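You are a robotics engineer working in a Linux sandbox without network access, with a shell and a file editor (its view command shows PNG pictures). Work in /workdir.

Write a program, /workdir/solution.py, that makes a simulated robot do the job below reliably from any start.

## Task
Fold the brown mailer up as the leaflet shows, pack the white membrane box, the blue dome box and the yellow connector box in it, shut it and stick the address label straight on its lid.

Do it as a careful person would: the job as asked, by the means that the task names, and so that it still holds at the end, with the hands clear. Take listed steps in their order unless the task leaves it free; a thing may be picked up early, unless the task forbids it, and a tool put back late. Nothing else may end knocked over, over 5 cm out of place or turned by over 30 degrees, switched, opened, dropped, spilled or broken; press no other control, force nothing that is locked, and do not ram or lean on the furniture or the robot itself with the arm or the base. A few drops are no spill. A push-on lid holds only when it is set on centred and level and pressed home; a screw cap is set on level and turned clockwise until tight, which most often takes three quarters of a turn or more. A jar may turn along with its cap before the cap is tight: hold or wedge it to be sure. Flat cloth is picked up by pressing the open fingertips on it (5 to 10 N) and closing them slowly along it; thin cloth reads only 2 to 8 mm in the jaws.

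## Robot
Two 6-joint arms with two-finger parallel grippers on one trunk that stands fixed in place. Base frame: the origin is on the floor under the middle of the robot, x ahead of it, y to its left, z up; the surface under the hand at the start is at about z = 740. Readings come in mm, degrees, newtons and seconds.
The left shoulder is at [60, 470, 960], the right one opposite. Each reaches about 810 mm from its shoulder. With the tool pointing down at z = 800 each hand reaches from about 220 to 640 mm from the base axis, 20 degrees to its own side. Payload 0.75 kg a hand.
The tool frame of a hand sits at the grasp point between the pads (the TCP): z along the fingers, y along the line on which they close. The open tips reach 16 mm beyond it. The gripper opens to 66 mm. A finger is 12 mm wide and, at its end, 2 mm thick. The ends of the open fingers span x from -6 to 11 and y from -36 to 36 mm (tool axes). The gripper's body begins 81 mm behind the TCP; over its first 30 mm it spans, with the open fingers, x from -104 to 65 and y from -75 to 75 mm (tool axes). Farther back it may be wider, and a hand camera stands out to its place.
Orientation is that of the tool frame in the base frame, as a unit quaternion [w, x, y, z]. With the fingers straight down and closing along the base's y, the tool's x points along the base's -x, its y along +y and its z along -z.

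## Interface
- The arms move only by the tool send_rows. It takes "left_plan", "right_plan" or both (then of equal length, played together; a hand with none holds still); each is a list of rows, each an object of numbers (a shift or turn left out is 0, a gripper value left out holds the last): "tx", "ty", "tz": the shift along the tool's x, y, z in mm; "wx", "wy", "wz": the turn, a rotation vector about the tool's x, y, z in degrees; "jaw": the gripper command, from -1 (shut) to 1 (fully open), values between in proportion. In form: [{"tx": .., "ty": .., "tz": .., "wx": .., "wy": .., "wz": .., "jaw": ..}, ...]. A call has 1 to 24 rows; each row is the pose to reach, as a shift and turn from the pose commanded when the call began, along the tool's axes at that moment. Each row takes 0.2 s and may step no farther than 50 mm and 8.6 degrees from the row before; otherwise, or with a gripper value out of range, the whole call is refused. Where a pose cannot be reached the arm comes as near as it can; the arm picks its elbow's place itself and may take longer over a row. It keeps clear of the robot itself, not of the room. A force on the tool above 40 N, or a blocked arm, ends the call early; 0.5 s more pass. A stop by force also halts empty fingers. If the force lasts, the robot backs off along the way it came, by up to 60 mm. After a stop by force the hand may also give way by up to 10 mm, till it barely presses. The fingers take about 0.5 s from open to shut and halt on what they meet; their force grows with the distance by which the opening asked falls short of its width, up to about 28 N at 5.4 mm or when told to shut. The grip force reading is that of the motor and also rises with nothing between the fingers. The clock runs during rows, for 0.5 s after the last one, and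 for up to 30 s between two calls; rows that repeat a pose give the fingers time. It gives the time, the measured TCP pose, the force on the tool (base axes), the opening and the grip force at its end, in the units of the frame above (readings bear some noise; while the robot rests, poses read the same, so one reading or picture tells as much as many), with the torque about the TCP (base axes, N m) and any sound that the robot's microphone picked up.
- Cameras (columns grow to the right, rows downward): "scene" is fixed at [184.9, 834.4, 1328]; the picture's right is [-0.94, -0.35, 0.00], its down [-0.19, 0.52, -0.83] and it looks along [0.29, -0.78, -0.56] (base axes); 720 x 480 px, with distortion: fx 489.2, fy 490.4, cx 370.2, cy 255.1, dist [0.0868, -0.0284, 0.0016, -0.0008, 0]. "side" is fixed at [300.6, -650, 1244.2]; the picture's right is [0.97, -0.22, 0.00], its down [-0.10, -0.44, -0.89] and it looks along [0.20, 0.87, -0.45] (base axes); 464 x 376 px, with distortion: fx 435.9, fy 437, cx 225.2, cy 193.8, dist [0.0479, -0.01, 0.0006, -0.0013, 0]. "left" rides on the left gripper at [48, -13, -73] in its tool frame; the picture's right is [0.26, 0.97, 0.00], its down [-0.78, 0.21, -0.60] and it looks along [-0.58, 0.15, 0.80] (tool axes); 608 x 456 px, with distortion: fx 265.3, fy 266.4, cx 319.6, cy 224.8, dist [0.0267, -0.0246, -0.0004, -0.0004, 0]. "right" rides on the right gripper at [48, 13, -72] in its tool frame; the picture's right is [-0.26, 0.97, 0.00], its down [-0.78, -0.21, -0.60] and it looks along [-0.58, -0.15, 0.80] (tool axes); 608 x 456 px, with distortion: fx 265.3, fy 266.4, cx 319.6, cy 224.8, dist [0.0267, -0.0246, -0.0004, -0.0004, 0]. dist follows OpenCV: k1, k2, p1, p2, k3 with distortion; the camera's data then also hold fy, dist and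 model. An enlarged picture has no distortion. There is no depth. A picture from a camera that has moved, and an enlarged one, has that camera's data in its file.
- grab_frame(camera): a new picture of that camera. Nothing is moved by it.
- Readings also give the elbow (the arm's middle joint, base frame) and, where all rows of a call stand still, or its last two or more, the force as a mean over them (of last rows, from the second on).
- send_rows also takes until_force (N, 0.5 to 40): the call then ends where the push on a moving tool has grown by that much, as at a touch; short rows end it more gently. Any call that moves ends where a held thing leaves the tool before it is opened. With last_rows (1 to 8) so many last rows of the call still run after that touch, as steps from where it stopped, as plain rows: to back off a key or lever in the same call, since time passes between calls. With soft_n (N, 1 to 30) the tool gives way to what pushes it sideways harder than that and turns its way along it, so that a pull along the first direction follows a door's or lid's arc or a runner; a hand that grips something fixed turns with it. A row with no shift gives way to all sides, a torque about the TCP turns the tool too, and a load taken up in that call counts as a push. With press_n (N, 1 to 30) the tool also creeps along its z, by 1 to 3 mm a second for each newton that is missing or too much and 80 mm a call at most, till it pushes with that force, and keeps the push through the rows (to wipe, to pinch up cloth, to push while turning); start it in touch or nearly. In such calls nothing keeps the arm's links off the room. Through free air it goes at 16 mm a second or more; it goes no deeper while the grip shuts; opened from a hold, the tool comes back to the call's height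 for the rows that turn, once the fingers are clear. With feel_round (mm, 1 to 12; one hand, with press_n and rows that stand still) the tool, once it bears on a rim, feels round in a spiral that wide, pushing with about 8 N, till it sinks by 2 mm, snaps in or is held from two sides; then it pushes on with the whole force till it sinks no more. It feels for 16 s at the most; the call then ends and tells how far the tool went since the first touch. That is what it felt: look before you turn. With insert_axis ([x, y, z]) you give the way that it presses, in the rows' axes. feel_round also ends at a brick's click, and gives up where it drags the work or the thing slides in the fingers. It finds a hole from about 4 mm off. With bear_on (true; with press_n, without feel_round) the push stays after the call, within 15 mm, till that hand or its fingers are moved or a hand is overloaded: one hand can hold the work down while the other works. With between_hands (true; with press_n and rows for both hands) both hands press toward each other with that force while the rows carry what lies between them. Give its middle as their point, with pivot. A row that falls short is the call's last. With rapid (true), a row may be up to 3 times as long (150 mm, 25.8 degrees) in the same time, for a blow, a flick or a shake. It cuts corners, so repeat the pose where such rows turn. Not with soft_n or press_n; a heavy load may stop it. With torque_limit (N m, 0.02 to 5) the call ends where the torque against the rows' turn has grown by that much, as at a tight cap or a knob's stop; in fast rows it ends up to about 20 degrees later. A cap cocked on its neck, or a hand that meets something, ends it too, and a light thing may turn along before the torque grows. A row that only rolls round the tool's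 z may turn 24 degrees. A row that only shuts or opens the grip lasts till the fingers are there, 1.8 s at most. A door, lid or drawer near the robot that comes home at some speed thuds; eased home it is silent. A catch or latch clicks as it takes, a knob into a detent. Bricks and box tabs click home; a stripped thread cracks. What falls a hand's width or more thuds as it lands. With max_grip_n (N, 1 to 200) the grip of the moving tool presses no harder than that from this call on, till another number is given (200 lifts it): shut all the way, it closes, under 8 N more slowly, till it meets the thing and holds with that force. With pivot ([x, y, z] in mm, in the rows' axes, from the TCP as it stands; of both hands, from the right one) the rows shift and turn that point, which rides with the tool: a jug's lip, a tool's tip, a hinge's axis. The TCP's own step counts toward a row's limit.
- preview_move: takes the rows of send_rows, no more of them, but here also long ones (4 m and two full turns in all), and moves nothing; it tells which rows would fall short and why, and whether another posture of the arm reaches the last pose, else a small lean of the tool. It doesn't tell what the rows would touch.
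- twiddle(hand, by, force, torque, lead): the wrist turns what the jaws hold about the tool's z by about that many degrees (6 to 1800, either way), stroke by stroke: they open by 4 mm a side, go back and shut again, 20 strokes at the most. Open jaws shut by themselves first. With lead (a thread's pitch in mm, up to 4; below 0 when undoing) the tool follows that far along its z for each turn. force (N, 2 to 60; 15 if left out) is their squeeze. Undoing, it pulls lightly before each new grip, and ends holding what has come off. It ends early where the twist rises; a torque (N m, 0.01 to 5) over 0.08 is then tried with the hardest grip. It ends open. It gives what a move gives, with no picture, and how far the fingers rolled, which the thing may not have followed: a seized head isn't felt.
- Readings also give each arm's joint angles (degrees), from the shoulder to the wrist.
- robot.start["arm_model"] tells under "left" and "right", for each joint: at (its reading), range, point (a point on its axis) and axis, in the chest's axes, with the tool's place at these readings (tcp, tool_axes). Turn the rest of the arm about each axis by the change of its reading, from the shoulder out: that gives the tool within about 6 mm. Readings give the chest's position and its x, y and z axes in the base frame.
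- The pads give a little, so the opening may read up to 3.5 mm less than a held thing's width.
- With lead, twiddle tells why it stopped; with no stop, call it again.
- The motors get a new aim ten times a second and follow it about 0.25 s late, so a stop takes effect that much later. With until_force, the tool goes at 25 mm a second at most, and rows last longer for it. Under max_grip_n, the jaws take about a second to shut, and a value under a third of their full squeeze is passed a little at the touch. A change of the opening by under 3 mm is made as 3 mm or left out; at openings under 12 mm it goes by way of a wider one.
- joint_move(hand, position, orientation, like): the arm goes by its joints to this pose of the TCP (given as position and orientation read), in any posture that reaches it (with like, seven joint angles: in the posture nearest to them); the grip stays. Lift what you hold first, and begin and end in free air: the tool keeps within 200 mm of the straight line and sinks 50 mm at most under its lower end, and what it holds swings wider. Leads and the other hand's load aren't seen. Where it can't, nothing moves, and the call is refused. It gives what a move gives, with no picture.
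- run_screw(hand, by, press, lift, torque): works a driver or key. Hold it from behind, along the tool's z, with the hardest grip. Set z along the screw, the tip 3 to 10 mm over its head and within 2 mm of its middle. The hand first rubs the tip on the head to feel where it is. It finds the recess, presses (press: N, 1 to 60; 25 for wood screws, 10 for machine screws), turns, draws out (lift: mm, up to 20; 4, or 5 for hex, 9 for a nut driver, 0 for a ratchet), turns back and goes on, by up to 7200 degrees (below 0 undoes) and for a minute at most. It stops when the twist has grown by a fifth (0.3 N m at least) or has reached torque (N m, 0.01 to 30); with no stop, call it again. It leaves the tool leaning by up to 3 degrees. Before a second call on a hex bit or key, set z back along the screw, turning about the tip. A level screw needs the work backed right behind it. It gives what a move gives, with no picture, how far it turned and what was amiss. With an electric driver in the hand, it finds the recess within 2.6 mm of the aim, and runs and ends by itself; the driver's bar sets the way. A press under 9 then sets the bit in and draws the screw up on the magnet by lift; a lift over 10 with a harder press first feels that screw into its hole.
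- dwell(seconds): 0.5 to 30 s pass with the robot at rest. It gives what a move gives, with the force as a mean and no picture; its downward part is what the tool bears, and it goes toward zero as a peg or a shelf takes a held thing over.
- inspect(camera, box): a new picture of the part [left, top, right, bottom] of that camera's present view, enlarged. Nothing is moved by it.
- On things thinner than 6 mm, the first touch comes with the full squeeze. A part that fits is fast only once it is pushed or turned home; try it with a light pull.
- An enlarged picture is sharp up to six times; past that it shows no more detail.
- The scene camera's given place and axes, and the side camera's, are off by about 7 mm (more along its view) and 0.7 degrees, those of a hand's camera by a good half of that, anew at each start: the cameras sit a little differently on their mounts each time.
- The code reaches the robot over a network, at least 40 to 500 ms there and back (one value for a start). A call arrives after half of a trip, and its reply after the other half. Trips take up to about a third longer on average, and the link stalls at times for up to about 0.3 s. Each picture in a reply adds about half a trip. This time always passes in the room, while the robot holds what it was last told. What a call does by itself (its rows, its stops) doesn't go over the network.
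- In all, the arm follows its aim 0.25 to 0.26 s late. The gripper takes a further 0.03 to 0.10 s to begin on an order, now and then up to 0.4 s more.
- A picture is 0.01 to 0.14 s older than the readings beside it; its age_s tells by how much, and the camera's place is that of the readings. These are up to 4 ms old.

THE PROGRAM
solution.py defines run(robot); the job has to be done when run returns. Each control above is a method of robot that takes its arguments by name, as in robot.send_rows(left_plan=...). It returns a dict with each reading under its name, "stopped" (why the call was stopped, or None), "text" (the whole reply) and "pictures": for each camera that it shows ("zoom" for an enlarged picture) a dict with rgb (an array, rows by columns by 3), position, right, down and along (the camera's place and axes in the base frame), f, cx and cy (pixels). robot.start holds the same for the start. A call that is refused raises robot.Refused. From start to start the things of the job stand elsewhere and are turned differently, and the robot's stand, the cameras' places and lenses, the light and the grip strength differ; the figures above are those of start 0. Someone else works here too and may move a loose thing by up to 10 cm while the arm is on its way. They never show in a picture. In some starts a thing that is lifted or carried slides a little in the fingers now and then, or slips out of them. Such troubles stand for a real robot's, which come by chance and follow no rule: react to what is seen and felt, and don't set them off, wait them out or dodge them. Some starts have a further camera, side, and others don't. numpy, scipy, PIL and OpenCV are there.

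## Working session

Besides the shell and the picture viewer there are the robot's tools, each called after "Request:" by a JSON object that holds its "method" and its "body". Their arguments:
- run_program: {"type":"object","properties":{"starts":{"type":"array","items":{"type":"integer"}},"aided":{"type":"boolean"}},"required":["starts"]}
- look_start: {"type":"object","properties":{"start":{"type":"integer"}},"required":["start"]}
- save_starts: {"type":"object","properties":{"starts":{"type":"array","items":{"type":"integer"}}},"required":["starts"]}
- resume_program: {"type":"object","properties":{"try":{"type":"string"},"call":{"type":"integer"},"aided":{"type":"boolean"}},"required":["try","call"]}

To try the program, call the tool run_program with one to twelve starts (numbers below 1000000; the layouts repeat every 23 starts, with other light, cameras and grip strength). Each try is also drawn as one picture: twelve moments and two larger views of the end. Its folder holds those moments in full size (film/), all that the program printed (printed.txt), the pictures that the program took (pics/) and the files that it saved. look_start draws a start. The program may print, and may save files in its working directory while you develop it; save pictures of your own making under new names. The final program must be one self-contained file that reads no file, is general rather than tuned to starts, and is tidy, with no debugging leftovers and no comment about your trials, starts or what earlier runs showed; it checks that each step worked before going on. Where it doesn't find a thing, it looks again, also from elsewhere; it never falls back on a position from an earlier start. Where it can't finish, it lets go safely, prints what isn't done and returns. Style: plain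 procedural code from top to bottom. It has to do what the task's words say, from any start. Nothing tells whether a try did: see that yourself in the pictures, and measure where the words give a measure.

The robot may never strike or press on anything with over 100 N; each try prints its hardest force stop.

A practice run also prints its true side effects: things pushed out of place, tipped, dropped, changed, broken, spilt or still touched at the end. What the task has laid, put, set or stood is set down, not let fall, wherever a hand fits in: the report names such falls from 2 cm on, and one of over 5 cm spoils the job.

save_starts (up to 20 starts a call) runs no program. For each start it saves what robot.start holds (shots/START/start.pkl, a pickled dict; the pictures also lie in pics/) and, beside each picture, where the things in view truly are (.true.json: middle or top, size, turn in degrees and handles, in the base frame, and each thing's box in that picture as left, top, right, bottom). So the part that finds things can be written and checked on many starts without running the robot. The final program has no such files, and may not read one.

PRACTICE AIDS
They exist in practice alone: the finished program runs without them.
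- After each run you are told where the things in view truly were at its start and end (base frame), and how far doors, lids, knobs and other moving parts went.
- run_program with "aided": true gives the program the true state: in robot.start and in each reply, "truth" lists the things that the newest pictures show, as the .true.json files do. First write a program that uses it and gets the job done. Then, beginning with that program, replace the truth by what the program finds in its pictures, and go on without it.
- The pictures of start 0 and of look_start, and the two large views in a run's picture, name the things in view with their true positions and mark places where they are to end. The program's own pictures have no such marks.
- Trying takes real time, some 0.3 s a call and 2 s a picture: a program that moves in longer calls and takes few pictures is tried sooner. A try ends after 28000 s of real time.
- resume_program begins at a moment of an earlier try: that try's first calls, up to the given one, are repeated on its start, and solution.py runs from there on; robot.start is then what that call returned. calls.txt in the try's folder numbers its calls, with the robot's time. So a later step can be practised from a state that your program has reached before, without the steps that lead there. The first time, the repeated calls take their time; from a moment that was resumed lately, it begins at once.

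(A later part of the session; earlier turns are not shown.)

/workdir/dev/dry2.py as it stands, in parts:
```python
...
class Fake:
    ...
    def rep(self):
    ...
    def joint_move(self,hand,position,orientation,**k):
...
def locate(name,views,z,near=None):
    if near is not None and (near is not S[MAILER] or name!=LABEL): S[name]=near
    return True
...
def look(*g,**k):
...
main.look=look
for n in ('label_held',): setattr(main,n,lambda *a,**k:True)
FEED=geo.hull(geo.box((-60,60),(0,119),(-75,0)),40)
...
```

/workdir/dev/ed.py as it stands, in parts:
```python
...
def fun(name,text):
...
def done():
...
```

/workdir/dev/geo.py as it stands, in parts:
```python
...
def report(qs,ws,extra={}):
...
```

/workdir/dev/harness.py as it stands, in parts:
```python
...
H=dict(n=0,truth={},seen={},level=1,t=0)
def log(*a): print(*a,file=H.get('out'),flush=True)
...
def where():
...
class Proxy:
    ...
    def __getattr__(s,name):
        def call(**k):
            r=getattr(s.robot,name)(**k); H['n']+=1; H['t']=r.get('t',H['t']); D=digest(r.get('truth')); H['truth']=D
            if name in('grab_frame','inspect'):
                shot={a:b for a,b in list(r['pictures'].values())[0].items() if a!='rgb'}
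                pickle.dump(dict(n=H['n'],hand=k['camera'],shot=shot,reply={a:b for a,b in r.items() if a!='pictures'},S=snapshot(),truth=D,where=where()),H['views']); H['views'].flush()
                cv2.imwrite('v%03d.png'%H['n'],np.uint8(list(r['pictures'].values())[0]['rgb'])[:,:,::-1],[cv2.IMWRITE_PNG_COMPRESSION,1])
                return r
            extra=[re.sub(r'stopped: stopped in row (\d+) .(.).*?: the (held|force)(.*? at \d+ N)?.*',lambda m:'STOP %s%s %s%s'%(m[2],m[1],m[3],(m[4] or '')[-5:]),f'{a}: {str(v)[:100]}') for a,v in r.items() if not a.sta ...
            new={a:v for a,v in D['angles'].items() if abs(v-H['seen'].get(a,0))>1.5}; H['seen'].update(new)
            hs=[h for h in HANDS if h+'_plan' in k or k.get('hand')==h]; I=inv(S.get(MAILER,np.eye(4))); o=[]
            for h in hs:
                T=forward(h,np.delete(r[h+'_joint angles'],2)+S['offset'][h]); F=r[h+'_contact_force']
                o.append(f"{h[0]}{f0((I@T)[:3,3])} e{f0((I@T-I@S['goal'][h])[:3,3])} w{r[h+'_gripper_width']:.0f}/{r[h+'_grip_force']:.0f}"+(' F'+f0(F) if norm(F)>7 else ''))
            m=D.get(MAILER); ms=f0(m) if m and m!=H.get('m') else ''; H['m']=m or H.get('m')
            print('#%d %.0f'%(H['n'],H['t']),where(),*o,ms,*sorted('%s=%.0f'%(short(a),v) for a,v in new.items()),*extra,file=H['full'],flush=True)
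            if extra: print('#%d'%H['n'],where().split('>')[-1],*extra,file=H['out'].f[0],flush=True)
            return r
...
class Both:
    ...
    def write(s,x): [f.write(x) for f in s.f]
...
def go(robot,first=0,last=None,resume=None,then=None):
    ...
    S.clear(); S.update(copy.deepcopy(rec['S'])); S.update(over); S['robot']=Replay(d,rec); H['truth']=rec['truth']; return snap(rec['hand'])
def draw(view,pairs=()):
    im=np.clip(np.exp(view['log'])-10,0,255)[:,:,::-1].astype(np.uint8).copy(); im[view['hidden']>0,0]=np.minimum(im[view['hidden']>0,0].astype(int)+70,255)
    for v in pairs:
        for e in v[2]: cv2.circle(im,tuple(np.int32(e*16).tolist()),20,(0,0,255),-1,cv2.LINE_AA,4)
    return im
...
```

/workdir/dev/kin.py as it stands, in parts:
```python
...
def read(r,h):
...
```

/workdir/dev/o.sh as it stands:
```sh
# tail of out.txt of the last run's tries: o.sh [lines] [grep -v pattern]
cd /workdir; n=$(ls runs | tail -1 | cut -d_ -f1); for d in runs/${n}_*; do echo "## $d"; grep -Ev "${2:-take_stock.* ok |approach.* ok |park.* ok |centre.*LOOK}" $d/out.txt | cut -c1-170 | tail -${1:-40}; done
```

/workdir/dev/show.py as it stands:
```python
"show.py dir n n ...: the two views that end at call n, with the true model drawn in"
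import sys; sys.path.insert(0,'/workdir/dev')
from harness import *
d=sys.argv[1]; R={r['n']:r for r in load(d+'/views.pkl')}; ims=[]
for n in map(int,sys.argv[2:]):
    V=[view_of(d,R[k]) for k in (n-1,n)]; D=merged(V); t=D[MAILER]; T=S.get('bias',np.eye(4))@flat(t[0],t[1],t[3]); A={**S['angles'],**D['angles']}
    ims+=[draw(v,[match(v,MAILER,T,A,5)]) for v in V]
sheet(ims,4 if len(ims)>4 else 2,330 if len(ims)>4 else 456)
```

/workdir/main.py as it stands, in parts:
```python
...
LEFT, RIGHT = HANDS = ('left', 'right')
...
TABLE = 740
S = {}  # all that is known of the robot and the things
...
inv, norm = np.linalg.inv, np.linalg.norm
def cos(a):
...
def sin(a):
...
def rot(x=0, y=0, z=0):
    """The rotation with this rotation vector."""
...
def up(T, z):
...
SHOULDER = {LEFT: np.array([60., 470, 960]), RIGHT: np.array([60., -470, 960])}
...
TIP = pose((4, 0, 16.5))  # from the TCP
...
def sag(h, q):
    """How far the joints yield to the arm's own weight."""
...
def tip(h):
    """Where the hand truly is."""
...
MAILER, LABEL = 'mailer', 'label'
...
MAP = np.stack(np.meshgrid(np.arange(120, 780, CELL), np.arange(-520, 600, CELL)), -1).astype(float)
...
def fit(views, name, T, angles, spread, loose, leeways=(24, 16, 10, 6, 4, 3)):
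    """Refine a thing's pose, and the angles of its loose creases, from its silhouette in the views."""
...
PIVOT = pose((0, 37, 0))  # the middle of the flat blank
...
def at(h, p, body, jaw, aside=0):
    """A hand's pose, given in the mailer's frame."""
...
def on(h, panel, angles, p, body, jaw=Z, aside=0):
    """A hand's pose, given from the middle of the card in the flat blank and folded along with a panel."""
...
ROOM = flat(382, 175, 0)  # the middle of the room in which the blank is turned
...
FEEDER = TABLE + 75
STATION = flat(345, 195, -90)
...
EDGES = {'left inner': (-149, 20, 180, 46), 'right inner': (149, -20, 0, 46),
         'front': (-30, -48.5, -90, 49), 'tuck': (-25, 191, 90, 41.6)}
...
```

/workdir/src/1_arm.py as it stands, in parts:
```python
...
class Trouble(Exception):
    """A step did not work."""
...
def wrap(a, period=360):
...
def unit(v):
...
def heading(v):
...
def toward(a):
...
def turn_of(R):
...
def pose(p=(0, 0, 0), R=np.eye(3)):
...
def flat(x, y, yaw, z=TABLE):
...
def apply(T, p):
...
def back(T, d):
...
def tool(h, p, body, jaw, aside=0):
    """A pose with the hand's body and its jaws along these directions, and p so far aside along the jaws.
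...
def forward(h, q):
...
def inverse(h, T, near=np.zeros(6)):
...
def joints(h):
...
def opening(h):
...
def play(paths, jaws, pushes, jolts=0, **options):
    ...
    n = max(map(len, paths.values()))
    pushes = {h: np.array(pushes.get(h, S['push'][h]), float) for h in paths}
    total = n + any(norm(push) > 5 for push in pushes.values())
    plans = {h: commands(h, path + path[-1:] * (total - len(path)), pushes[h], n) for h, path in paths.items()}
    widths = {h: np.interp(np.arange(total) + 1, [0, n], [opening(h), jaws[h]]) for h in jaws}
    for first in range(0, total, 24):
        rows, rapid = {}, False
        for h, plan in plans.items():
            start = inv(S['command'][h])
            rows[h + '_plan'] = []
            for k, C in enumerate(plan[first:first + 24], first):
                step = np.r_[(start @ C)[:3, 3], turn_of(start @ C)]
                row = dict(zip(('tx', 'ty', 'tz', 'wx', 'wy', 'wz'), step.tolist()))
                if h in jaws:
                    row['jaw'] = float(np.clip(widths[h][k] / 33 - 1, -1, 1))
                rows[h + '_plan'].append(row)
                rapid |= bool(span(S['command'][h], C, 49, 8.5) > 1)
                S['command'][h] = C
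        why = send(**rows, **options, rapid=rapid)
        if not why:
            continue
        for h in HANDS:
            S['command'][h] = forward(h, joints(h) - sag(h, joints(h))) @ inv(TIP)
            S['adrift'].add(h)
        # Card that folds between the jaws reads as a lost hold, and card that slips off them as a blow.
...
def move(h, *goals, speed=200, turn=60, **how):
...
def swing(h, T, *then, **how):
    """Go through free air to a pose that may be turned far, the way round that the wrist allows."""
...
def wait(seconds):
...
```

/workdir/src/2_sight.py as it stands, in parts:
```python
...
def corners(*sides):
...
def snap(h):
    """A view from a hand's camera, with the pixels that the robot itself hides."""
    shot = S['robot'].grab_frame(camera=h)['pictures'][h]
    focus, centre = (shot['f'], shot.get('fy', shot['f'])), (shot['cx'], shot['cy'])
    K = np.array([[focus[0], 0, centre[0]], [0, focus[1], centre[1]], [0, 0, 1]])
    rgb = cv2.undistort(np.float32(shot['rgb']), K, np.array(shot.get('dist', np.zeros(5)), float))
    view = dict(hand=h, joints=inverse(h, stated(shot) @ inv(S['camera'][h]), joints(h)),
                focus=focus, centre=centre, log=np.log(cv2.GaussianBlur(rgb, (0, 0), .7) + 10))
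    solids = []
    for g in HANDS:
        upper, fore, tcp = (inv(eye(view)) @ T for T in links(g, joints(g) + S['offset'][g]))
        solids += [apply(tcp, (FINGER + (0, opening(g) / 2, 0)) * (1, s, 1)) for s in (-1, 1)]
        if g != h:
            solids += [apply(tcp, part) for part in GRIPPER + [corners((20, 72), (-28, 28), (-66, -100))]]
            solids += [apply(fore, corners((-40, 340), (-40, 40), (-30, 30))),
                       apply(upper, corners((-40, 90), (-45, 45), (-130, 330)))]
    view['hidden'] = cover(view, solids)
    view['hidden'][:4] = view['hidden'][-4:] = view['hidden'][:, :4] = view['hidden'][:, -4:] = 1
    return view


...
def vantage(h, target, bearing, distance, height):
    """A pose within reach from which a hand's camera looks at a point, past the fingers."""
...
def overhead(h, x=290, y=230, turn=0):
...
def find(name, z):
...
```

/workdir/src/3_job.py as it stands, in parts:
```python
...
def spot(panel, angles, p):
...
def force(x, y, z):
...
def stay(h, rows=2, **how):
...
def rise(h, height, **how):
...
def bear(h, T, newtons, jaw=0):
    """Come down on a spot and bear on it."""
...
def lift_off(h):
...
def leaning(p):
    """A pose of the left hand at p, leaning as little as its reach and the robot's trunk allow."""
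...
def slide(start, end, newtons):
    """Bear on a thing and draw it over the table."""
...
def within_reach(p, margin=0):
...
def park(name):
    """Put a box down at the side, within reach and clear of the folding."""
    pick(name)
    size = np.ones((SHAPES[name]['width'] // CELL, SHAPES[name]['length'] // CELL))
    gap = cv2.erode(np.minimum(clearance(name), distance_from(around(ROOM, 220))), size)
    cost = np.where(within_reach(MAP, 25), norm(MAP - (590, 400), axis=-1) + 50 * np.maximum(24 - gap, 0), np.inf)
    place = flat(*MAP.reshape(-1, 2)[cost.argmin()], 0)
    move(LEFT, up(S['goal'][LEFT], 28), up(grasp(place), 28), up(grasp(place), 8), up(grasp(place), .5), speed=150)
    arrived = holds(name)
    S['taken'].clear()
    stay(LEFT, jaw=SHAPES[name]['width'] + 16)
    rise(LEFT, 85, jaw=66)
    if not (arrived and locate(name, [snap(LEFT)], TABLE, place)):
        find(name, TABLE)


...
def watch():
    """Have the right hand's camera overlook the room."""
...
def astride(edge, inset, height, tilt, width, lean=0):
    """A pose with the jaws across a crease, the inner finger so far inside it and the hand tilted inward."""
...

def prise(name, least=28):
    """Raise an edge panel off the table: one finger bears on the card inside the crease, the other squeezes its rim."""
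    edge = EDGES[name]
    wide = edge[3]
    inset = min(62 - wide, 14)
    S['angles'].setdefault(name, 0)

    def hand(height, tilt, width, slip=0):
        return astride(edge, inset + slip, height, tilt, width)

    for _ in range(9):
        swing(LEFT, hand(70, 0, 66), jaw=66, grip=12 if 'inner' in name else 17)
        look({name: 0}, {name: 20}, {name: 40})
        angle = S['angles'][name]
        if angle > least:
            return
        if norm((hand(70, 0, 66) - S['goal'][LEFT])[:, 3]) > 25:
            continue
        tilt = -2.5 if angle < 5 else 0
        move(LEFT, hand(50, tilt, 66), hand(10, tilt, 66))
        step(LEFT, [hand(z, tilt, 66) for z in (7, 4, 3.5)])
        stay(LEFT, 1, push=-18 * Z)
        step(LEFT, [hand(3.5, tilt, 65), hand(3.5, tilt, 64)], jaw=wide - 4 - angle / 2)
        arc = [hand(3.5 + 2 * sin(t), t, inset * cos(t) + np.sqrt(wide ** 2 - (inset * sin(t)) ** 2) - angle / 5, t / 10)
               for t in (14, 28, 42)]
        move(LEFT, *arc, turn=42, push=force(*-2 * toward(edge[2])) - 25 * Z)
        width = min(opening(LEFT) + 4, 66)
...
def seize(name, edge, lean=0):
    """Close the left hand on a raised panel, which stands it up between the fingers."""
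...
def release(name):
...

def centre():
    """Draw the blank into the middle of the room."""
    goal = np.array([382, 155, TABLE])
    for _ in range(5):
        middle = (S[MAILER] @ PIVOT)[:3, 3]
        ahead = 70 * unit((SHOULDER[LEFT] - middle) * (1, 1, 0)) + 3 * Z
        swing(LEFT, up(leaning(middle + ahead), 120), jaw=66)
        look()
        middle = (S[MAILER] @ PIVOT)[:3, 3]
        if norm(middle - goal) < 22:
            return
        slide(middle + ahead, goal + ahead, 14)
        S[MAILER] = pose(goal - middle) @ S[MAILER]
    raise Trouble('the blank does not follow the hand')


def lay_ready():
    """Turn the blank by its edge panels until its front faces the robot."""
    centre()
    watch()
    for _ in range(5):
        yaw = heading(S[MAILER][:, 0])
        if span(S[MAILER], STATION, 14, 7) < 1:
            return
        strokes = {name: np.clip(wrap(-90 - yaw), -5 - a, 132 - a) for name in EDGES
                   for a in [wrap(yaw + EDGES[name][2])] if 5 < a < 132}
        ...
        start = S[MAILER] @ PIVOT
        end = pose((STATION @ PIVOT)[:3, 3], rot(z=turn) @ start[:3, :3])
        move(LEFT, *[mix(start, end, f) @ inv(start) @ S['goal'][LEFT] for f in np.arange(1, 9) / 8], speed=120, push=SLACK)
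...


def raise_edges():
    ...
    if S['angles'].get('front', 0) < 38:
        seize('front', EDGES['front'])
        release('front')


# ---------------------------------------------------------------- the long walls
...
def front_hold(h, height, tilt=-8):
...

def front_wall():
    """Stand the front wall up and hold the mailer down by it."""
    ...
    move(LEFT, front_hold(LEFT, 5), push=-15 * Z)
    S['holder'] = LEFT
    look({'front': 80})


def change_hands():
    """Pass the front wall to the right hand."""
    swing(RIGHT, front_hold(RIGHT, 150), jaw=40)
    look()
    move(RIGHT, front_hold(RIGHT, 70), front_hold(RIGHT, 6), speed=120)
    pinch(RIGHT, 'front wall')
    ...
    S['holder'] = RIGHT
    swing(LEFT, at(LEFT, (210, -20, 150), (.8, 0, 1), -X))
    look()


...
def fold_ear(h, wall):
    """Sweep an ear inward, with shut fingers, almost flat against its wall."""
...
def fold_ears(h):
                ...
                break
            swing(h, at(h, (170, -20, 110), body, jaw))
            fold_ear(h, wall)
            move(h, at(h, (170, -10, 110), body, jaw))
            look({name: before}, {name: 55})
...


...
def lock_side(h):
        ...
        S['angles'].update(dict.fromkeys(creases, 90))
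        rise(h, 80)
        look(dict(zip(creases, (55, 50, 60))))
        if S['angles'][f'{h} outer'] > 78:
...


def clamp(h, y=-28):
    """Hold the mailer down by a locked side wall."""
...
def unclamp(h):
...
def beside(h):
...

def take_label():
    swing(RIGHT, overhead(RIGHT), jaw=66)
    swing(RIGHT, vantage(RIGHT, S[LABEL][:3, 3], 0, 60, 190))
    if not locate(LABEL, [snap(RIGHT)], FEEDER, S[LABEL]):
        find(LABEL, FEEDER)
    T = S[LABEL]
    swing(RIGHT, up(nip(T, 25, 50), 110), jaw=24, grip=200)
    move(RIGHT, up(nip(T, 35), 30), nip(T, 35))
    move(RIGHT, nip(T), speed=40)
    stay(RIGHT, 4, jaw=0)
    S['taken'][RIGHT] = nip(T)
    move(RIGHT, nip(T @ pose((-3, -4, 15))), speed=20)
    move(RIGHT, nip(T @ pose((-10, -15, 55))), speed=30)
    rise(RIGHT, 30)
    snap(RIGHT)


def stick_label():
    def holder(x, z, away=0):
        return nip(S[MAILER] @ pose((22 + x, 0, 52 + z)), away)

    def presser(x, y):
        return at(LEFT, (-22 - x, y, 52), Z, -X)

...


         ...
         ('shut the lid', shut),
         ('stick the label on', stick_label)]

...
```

View /workdir/tmp/a.png

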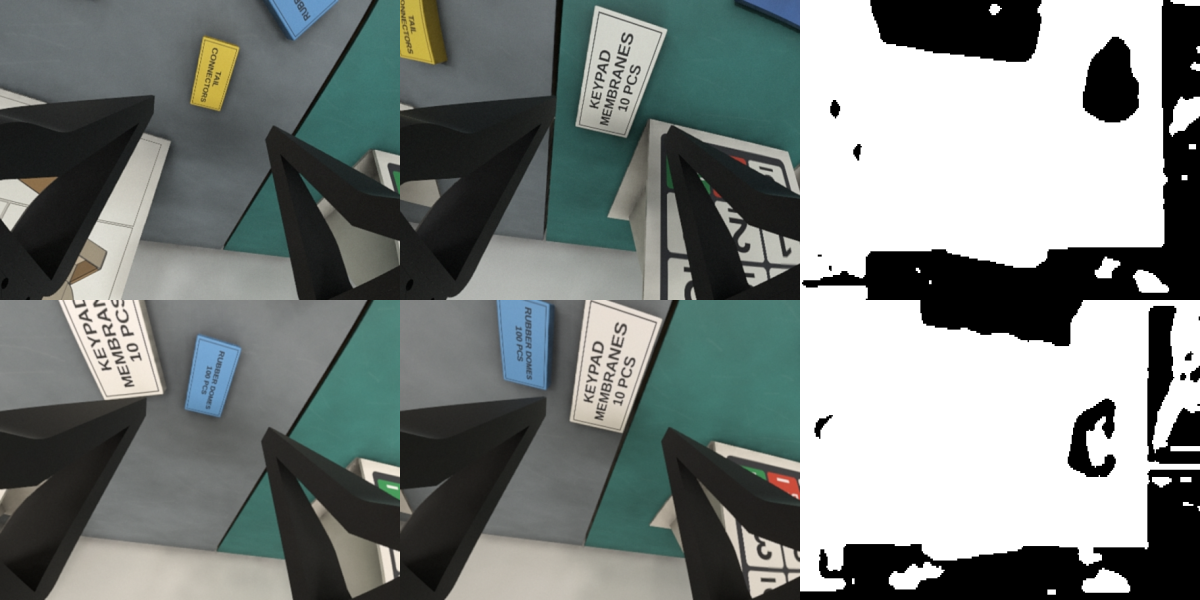

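```bash
cd /workdir/dev; cat > /workdir/tmp/e1.py <<'P'
from ed import *
# --- arm
fun('anchor','''
def aim(h, T):
    """The TCP command under which the hand rests at a pose, and its joint angles there."""
    q = inverse(h, T, joints(h)) - S['offset'][h]
    return forward(h, q - sag(h, q)) @ inv(TIP), q


def anchor(h):
    """Command the hand's goal outright, so that its commanded pose is known."""
    C, q = aim(h, S['goal'][h])
    x, y, z, w = Rotation.from_matrix(C[:3, :3]).as_quat().tolist()
    with suppress(S['robot'].Refused):
        S['reply'] = S['robot'].joint_move(hand=h, position=C[:3, 3].tolist(), orientation=[w, x, y, z],
                                           like=np.insert(q, 2, 0).tolist())
        S['command'][h] = C
        S['adrift'].discard(h)


def row(start, end):
    D = inv(start) @ end
    return dict(zip(('tx', 'ty', 'tz', 'wx', 'wy', 'wz'), np.r_[D[:3, 3], turn_of(D)].tolist()))


def possible(h, goals):
    reply = S['robot'].preview_move(**{h + '_plan': [row(S['command'][h], aim(h, T)[0]) for T in goals]})
    return 'short by' not in reply['text']
''')
rep('''            start = inv(S['command'][h])
            rows[h + '_plan'] = []
            for k, C in enumerate(plan[first:first + 24], first):
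                step = np.r_[(start @ C)[:3, 3], turn_of(start @ C)]
                row = dict(zip(('tx', 'ty', 'tz', 'wx', 'wy', 'wz'), step.tolist()))
                if h in jaws:
                    row['jaw'] = float(np.clip(widths[h][k] / 33 - 1, -1, 1))
                rows[h + '_plan'].append(row)
''','''            start, rows[h + '_plan'] = S['command'][h], []
            for k, C in enumerate(plan[first:first + 24], first):
                jaw = {'jaw': float(np.clip(widths[h][k] / 33 - 1, -1, 1))} if h in jaws else {}
                rows[h + '_plan'].append({**row(start, C), **jaw})
''')
# --- sight
rep('''        if g != h:
            solids +=''','''        if g == LEFT and g in S['taken']:
            solids.append(apply(tcp, corners((-50, 58), (-opening(g) / 2, opening(g) / 2), (3, 22))))
        if g != h:
            solids +=''')
# --- parking
rep('''    cost = np.where(within_reach(MAP, 25), norm(MAP - (590, 400), axis=-1) + 50 * np.maximum(24 - gap, 0), np.inf)
    place = flat(*MAP.reshape(-1, 2)[cost.argmin()], 0)
''','''    cost = norm(MAP - (590, 400), axis=-1) + 50 * np.maximum(24 - gap, 0)
    cells = within_reach(MAP, 25) & (MAP[..., 1] < 490)
    place = flat(*MAP[cells][cost[cells].argmin()], 0)
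''')
# --- drift of the blank
rep('''    S['angles'].setdefault(name, 0)

    def hand(height, tilt, width, slip=0):''','''    home = middle_of(S[MAILER])
    S['angles'].setdefault(name, 0)

    def hand(height, tilt, width, slip=0):''')
rep('''        if angle > least:
            return
        if norm((hand(70''','''        if angle > least:
            return
        if norm(middle_of(S[MAILER]) - home) > 45:
            draw(home)
        if norm((hand(70''')
fun('centre','')
rep('''def prise(name, least=28):''','''def middle_of(T):
    return (T @ PIVOT)[:3, 3]


def draw(goal):
    """Slide the blank until its middle lies at the goal."""
    for _ in range(5):
        middle = middle_of(S[MAILER])
        ahead = 70 * unit((SHOULDER[LEFT] - middle) * (1, 1, 0)) + 3 * Z
        swing(LEFT, up(leaning(middle + ahead), 120), jaw=66)
        look()
        middle = middle_of(S[MAILER])
        if norm(middle - goal) < 22:
            return
        slide(middle + ahead, goal + ahead, 14)
        S[MAILER] = pose(goal - middle) @ S[MAILER]
    raise Trouble('the blank does not follow the hand')


def prise(name, least=28):''')
rep('''    centre()
    watch()''','''    draw(apply(ROOM, (0, -20, 0)))
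    watch()''')
rep('''pose((STATION @ PIVOT)[:3, 3], rot''','''pose(middle_of(STATION), rot''')
rep('''        seize('front', EDGES['front'])
        release('front')''','''        seize('front', EDGES['front'])
        S[MAILER] = flat(352, 210, -90)
        move(LEFT, astride(EDGES['front'], 0, 6, 0, 0), speed=100)
        release('front')''')
# --- better views
rep('''    S['holder'] = LEFT
    look({'front': 80})''','''    S['holder'] = LEFT
    peer(RIGHT)
    look({'front': 80})''')
rep('''    swing(LEFT, at(LEFT, (210, -20, 150), (.8, 0, 1), -X))
    look()''','''    peer(LEFT)
    look()''')
rep('''def front_wall():''','''def peer(h):
    swing(h, at(h, (210, -20, 150), (.8, 0, 1), -X), jaw=66)


def front_wall():''')
rep('''    swing(RIGHT, front_hold(RIGHT, 150), jaw=40)
    look()
    move(RIGHT, front_hold(RIGHT, 70), front_hold(RIGHT, 6), speed=120)''','''    swing(RIGHT, front_hold(RIGHT, 150), jaw=66)
    look()
    move(RIGHT, front_hold(RIGHT, 70), jaw=40)
    move(RIGHT, front_hold(RIGHT, 6), speed=120)''')
rep('''            swing(h, at(h, (170, -20, 110), body, jaw))
            fold_ear(h, wall)
            move(h, at(h, (170, -10, 110), body, jaw))''','''            swing(h, at(h, (170, -20, 110), body, jaw), jaw=0)
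            fold_ear(h, wall)
            move(h, at(h, (170, -10, 110), body, jaw))
            stay(h, jaw=66)''')
rep('''        rise(h, 80)
        look(dict(zip''','''        rise(h, 100, jaw=66)
        look(dict(zip''')
# --- the lid
fun('shut','''
def tuck_in():
    """Bend the tuck flap in between the fingers and carry the lid forward until the flap is behind the front wall.

    The flap is bent no farther than need be: its spring is what keeps the lid shut.
    """
    def crimp(y, inside, outside, tilt):
        return on(LEFT, 'lid', lid, (35, y, inside), (.2, 1, tilt), Z, (inside + outside) / 2)

    def ridge(angle):
        angles = {'back': 90, 'lid': angle, 'tuck': 118}
        a = spot('lid', angles, (33, 191 - np.interp(angle, (-30, 40), (16, 28)), -1.5))
        d = spot('tuck', angles, (33, 217, -1.5)) - a
        return at(LEFT, a + d / 2, (.2, unit(d)[2], -unit(d)[1]), d), norm(d)

    swing(LEFT, up(beside(LEFT), 60), grip=200)
    clamp(RIGHT)
    look()
    lid = {name: S['angles'][name] for name in ('back', 'lid')}
    move(LEFT, back(crimp(228, 8, 28, .55), 25), crimp(228, 8, 28, .55), jaw=36)
    for y, inside, outside, tilt in ((211, 20, 18, .45), (194, 25, 18, .3), (179, 25, 16, .2)):
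        move(LEFT, crimp(y, inside, outside, tilt), jaw=inside + outside, speed=40, push=force(0, -1, -2))
    for angle in (-20, 0):
        T, width = ridge(angle)
        move(LEFT, T, jaw=width, speed=30, push=-4 * Z)
    unclamp(RIGHT)
    move(RIGHT, at(RIGHT, (190, -40, 150), (0, -.35, 1), X))
    S['angles'].update(lid=75, tuck=95)
    for part in ((15, 30), (45, 58), (66, 72)):
        move(LEFT, *[ridge(angle)[0] for angle in part], speed=40, turn=35, push=-2 * Z)
    move(LEFT, on_lid(74, 25, 33), jaw=33, speed=30, turn=30)
    move(LEFT, on_lid(77, 8), jaw=36, speed=30, turn=30)


def on_lid(angle, tilt=0, width=36):
    p = spot('lid', {'back': 90, 'lid': angle}, (30, 163, -1.5))
    return at(LEFT, p, (.1, -sin(tilt), cos(tilt)), -Y, -width / 2)


def check_lid():
    swing(LEFT, at(LEFT, (220, 0, 90), (.4, 0, 1), -Y), jaw=66)
    look({'lid': 55}, {'lid': 75})
    if S['angles']['lid'] < 82:
        raise Trouble('the lid springs open')


def shut():
    if S['angles']['lid'] < 10:
        tuck_in()
    elif S['angles']['lid'] > 64:
        swing(LEFT, up(on_lid(70), 60), on_lid(70), jaw=36)
    else:
        raise Trouble('the tuck flap has missed the front wall')
    move(LEFT, on_lid(82), on_lid(91), speed=30, turn=30)
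    stay(LEFT, 3, push=-18 * Z)
    S['angles'].update(lid=90, tuck=90)
    wait(3)
    lift_off(LEFT)
    check_lid()
''')
# --- the label
fun('nip','''
def nip(slope):
    """The right hand's pose on the free corner of a label; the steeper, the farther it keeps from the trunk."""
    body = toward(.7 * slope - 30) * cos(slope) + Z * sin(slope)
    return tool(RIGHT, (27, -13.5, .3), body, Z) @ pose(R=rot(z=-6))
''')
fun('take_label','''
def take_label():
    """Peel the label off its feeder, and give the hand's pose in the label's frame."""
    swing(RIGHT, overhead(RIGHT), jaw=66)
    swing(RIGHT, vantage(RIGHT, S[LABEL][:3, 3], 0, 60, 190))
    if not locate(LABEL, [snap(RIGHT)], FEEDER, S[LABEL]):
        find(LABEL, FEEDER)
    swing(RIGHT, up(S[LABEL] @ nip(50), 90), jaw=26, grip=200)
    for slope in (22, 32, 40, 48, 56):
        above, before, there, lifted, free = (S[LABEL] @ pose(p) @ nip(slope) for p in (
            (20, -4, 40), (20, -4, slope / 4), (0, 0, 0), (-3, -4, 15), (-10, -10, 55)))
        if possible(RIGHT, [pose((-6, 0, -5)) @ T for T in (above, before, there, free)]):
            break
    move(RIGHT, above, before)
    move(RIGHT, there, speed=40)
    step(RIGHT, [up(there, z) for z in (1, 2, 4, 4)], jaw=0)
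    S['taken'][RIGHT] = up(there, 4)
    move(RIGHT, lifted, speed=20)
    move(RIGHT, free, speed=30)
    rise(RIGHT, 40)
    return tool(RIGHT, nip(slope)[:3, 3], nip(slope)[:3, 2] * (-1, -1, 0), Z)
''')
fun('stick_label','''
def on_label(x, y):
    return at(LEFT, (-22 - x, y, 52), Z, -X)


def lay_label():
    """Set the label's far end on the lid, lower the rest, and hold it down while the right hand lets go."""
    def holder(slope, z=0):
        return S[MAILER] @ pose((22 - 38, 0, 51 + z), rot(y=-slope)) @ pose((38, 0, 0)) @ grip

    grip = take_label()
    swing(RIGHT, holder(24, 85))
    swing(LEFT, at(LEFT, (90, 0, 150), (.45, 0, 1), -X), jaw=66)
    look()
    move(RIGHT, holder(24, 24))
    found = fit([snap(LEFT)], LABEL, tip(RIGHT) @ inv(grip), {}, (8, 8, 2, 4, 6, 15), {}, (30, 20, 12, 6, 4, 3))
    if found['share'] < .6:
        raise Trouble('the label is not in the hand')
    grip = inv(found['pose']) @ tip(RIGHT)
    move(RIGHT, holder(28, 10), speed=40, turn=30)
    move(RIGHT, *[pose(holder(slope)[:3, 3], holder(28)[:3, :3]) for slope in (28, 20, 12, 5)], speed=20)
    bear(LEFT, on_label(-18, 0), 7, 20)
    S['taken'].clear()
    T, away = up(S['goal'][RIGHT], 4), S['goal'][RIGHT][:3, 2] * (-1, -1, 0)
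    move(RIGHT, T, jaw=12, speed=10)
    move(RIGHT, pose(28 * away) @ T, speed=20)
    move(RIGHT, pose(100 * away + 50 * Z) @ T)
    lift_off(LEFT)


def press_label():
    """Press the label's corners down, and see that it lies straight and the lid is still shut."""
    for y in (12, -12):
        bear(LEFT, on_label(0, y), 8, 52)
        lift_off(LEFT)
    check_lid()
    if not (locate(LABEL, [snap(LEFT)], TABLE + 51, S[MAILER]) and inside(LABEL)):
        raise Trouble('the label is not on the lid')
    if abs(wrap(heading(S[LABEL][:, 0]) - heading(S[MAILER][:, 0]), 180)) > 5:
        raise Trouble('the label is askew')
''')
rep('''('stick the label on', stick_label)]''','''('lay the label on the lid', lay_label),
         ('press it on', press_label)]''')
done()
P
PYTHONPATH=. python3 /workdir/tmp/e1.py; cd /workdir
python3 - <<'P'
s=open('dev/harness.py').read()
s=s.replace("""            r=getattr(s.robot,name)(**k); H['n']+=1;""","""            if name=='preview_move':
                r=s.robot.preview_move(**k); H['n']+=1; log('#%d preview'%H['n'],r['text'][:200].replace('\\n',' ')); return r
            r=getattr(s.robot,name)(**k); H['n']+=1;""").replace("def draw(view","def paint(view")
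open('dev/harness.py','w').write(s)
s=open('dev/show.py').read().replace('draw(','paint('); open('dev/show.py','w').write(s)
s=open('dev/dry2.py').read()
s=s.replace("for n in ('label_held',): setattr(main,n,lambda *a,**k:True)","""main.fit=lambda v,n,T,*a:dict(share=1,pose=T)
main.possible=lambda h,G:min(geo.report({h:inverse(h,T)},{h:26})[0][1] for T in G)>12""")
s=s.replace("if near is not None and (near is not S[MAILER] or name!=LABEL): S[name]=near","if near is not None: S[name]=near")
open('dev/dry2.py','w').write(s)
P
sed -i 's/centre\.\*LOOK/draw.*LOOK/' dev/o.sh
cat > solution.py <<'P'
import sys
sys.path.insert(0,'/workdir/dev')
from harness import *
def then():
    swing(LEFT,overhead(LEFT,330,330))
    def holder(slope, z=0):
        return S[MAILER] @ pose((22 - 38, 0, 51 + z), rot(y=-slope)) @ pose((38, 0, 0)) @ grip
    grip=take_label(); snap(RIGHT)
    S[MAILER]=flat(365,108,-88)
    swing(RIGHT, holder(24, 85))
    swing(LEFT, at(LEFT, (90, 0, 150), (.45, 0, 1), -X), jaw=66)
    move(RIGHT, holder(24, 24))
    for k in range(2):
        f = fit([snap(LEFT)], LABEL, tip(RIGHT) @ inv(grip), {}, (8, 8, 2, 4, 6, 15), {}, (30, 20, 12, 6, 4, 3))
        D=grip@inv(tip(RIGHT))@f['pose']; E=inv(S[MAILER])@f['pose']
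        log('label %.2f'%f['share'],f['hits'],D[:3,3],turn_of(D),'in mailer',apply(E,(-38,0,0)),turn_of(E),H['truth'].get(LABEL))
        if f['share']<.6: break
        grip = inv(f['pose']) @ tip(RIGHT)
        move(RIGHT, holder(28, 10), speed=40, turn=30)
def run(robot):
    H['limit']=0
    go(robot,0,'make room',then=then)
P
time python3 dev/dry2.py "[15]" 1 30 2>&1 | cut -c1-200 | tail -40
```

```text
15 parked [[588.0, 400.0], [592.0, 348.0], [588.0, 472.0]]
15 | back_wall:1109>send:221 | right rail-right wing -10
15 | front_wall:1142>send:221 | left rail-left wing -2
15 | fold_ear:1200>send:221 | right rail-right wing 4
15 | fold_ear:1201>send:221 | right d405-tuck 4
15 | fold_ear:1198>send:221 | right d405-platform 20
15 | crease_side:1243>send:221 | right cam-right wing 5
15 | crease_side:1245>send:221 | right cam-tuck 7
15 | fold_ear:1201>send:221 | left rail-left wing 6
15 | fold_ear:1198>send:221 | left d405-platform 21
15 | fold_ear:1200>send:221 | left d405-platform 18
15 | crease_side:1233>send:221 | left d405-platform 21
15 | crease_side:1243>send:221 | left cam-left wing 5
15 | crease_side:1245>send:221 | left cam-left wing 7
15 | lock_side:1288>send:221 | left cam-left wing 7
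15 | lock_side:1294>send:221 | left rail-left inner 1
15 | lock_side:1288>send:221 | right cam-right wing 7
15 | lock_side:1294>send:221 | right rail-right inner -2
15 | clamp:1311>send:221 | right d405-platform 21
15 | pinch:803>send:221 | right d405-platform 21
15 | bring:1328>send:221 | right d405-platform 20
15 | bring:1329>send:221 | right d405-platform 20
15 | fold_tuck:1419>send:221 | right d405-platform 20
15 | fold_tuck:1420>send:221 | right d405-platform 20
15 | fold_tuck:1421>send:221 | right d405-platform 20
15 | fold_tuck:1423>send:221 | right d405-platform 20
15 | fold_tuck:1424>send:221 | right d405-platform 20
15 | fold_tuck:1426>send:221 | right d405-platform 20
15 | fold_tuck:1427>send:221 | right d405-platform 20
15 | fold_tuck:1428>send:221 | right d405-platform 20
15 | unclamp:1319>send:221 | right d405-platform 20
15 | unclamp:1320>send:221 | right d405-platform 20
15 | pack:1443>send:221 | left rail-tuck 8
15 | pack:1445>send:221 | left rail-tuck 7
15 | clamp:1313>send:221 | right d405-platform 22
15 | tuck_in:1481>send:221 | right d405-platform 22
15 | tuck_in:1483>send:221 | right d405-platform 22
15 | tuck_in:1486>send:221 | right d405-platform 22
15 time 669
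real	0m16.796s
user	0m16.554s
sys	0m0.184s
```

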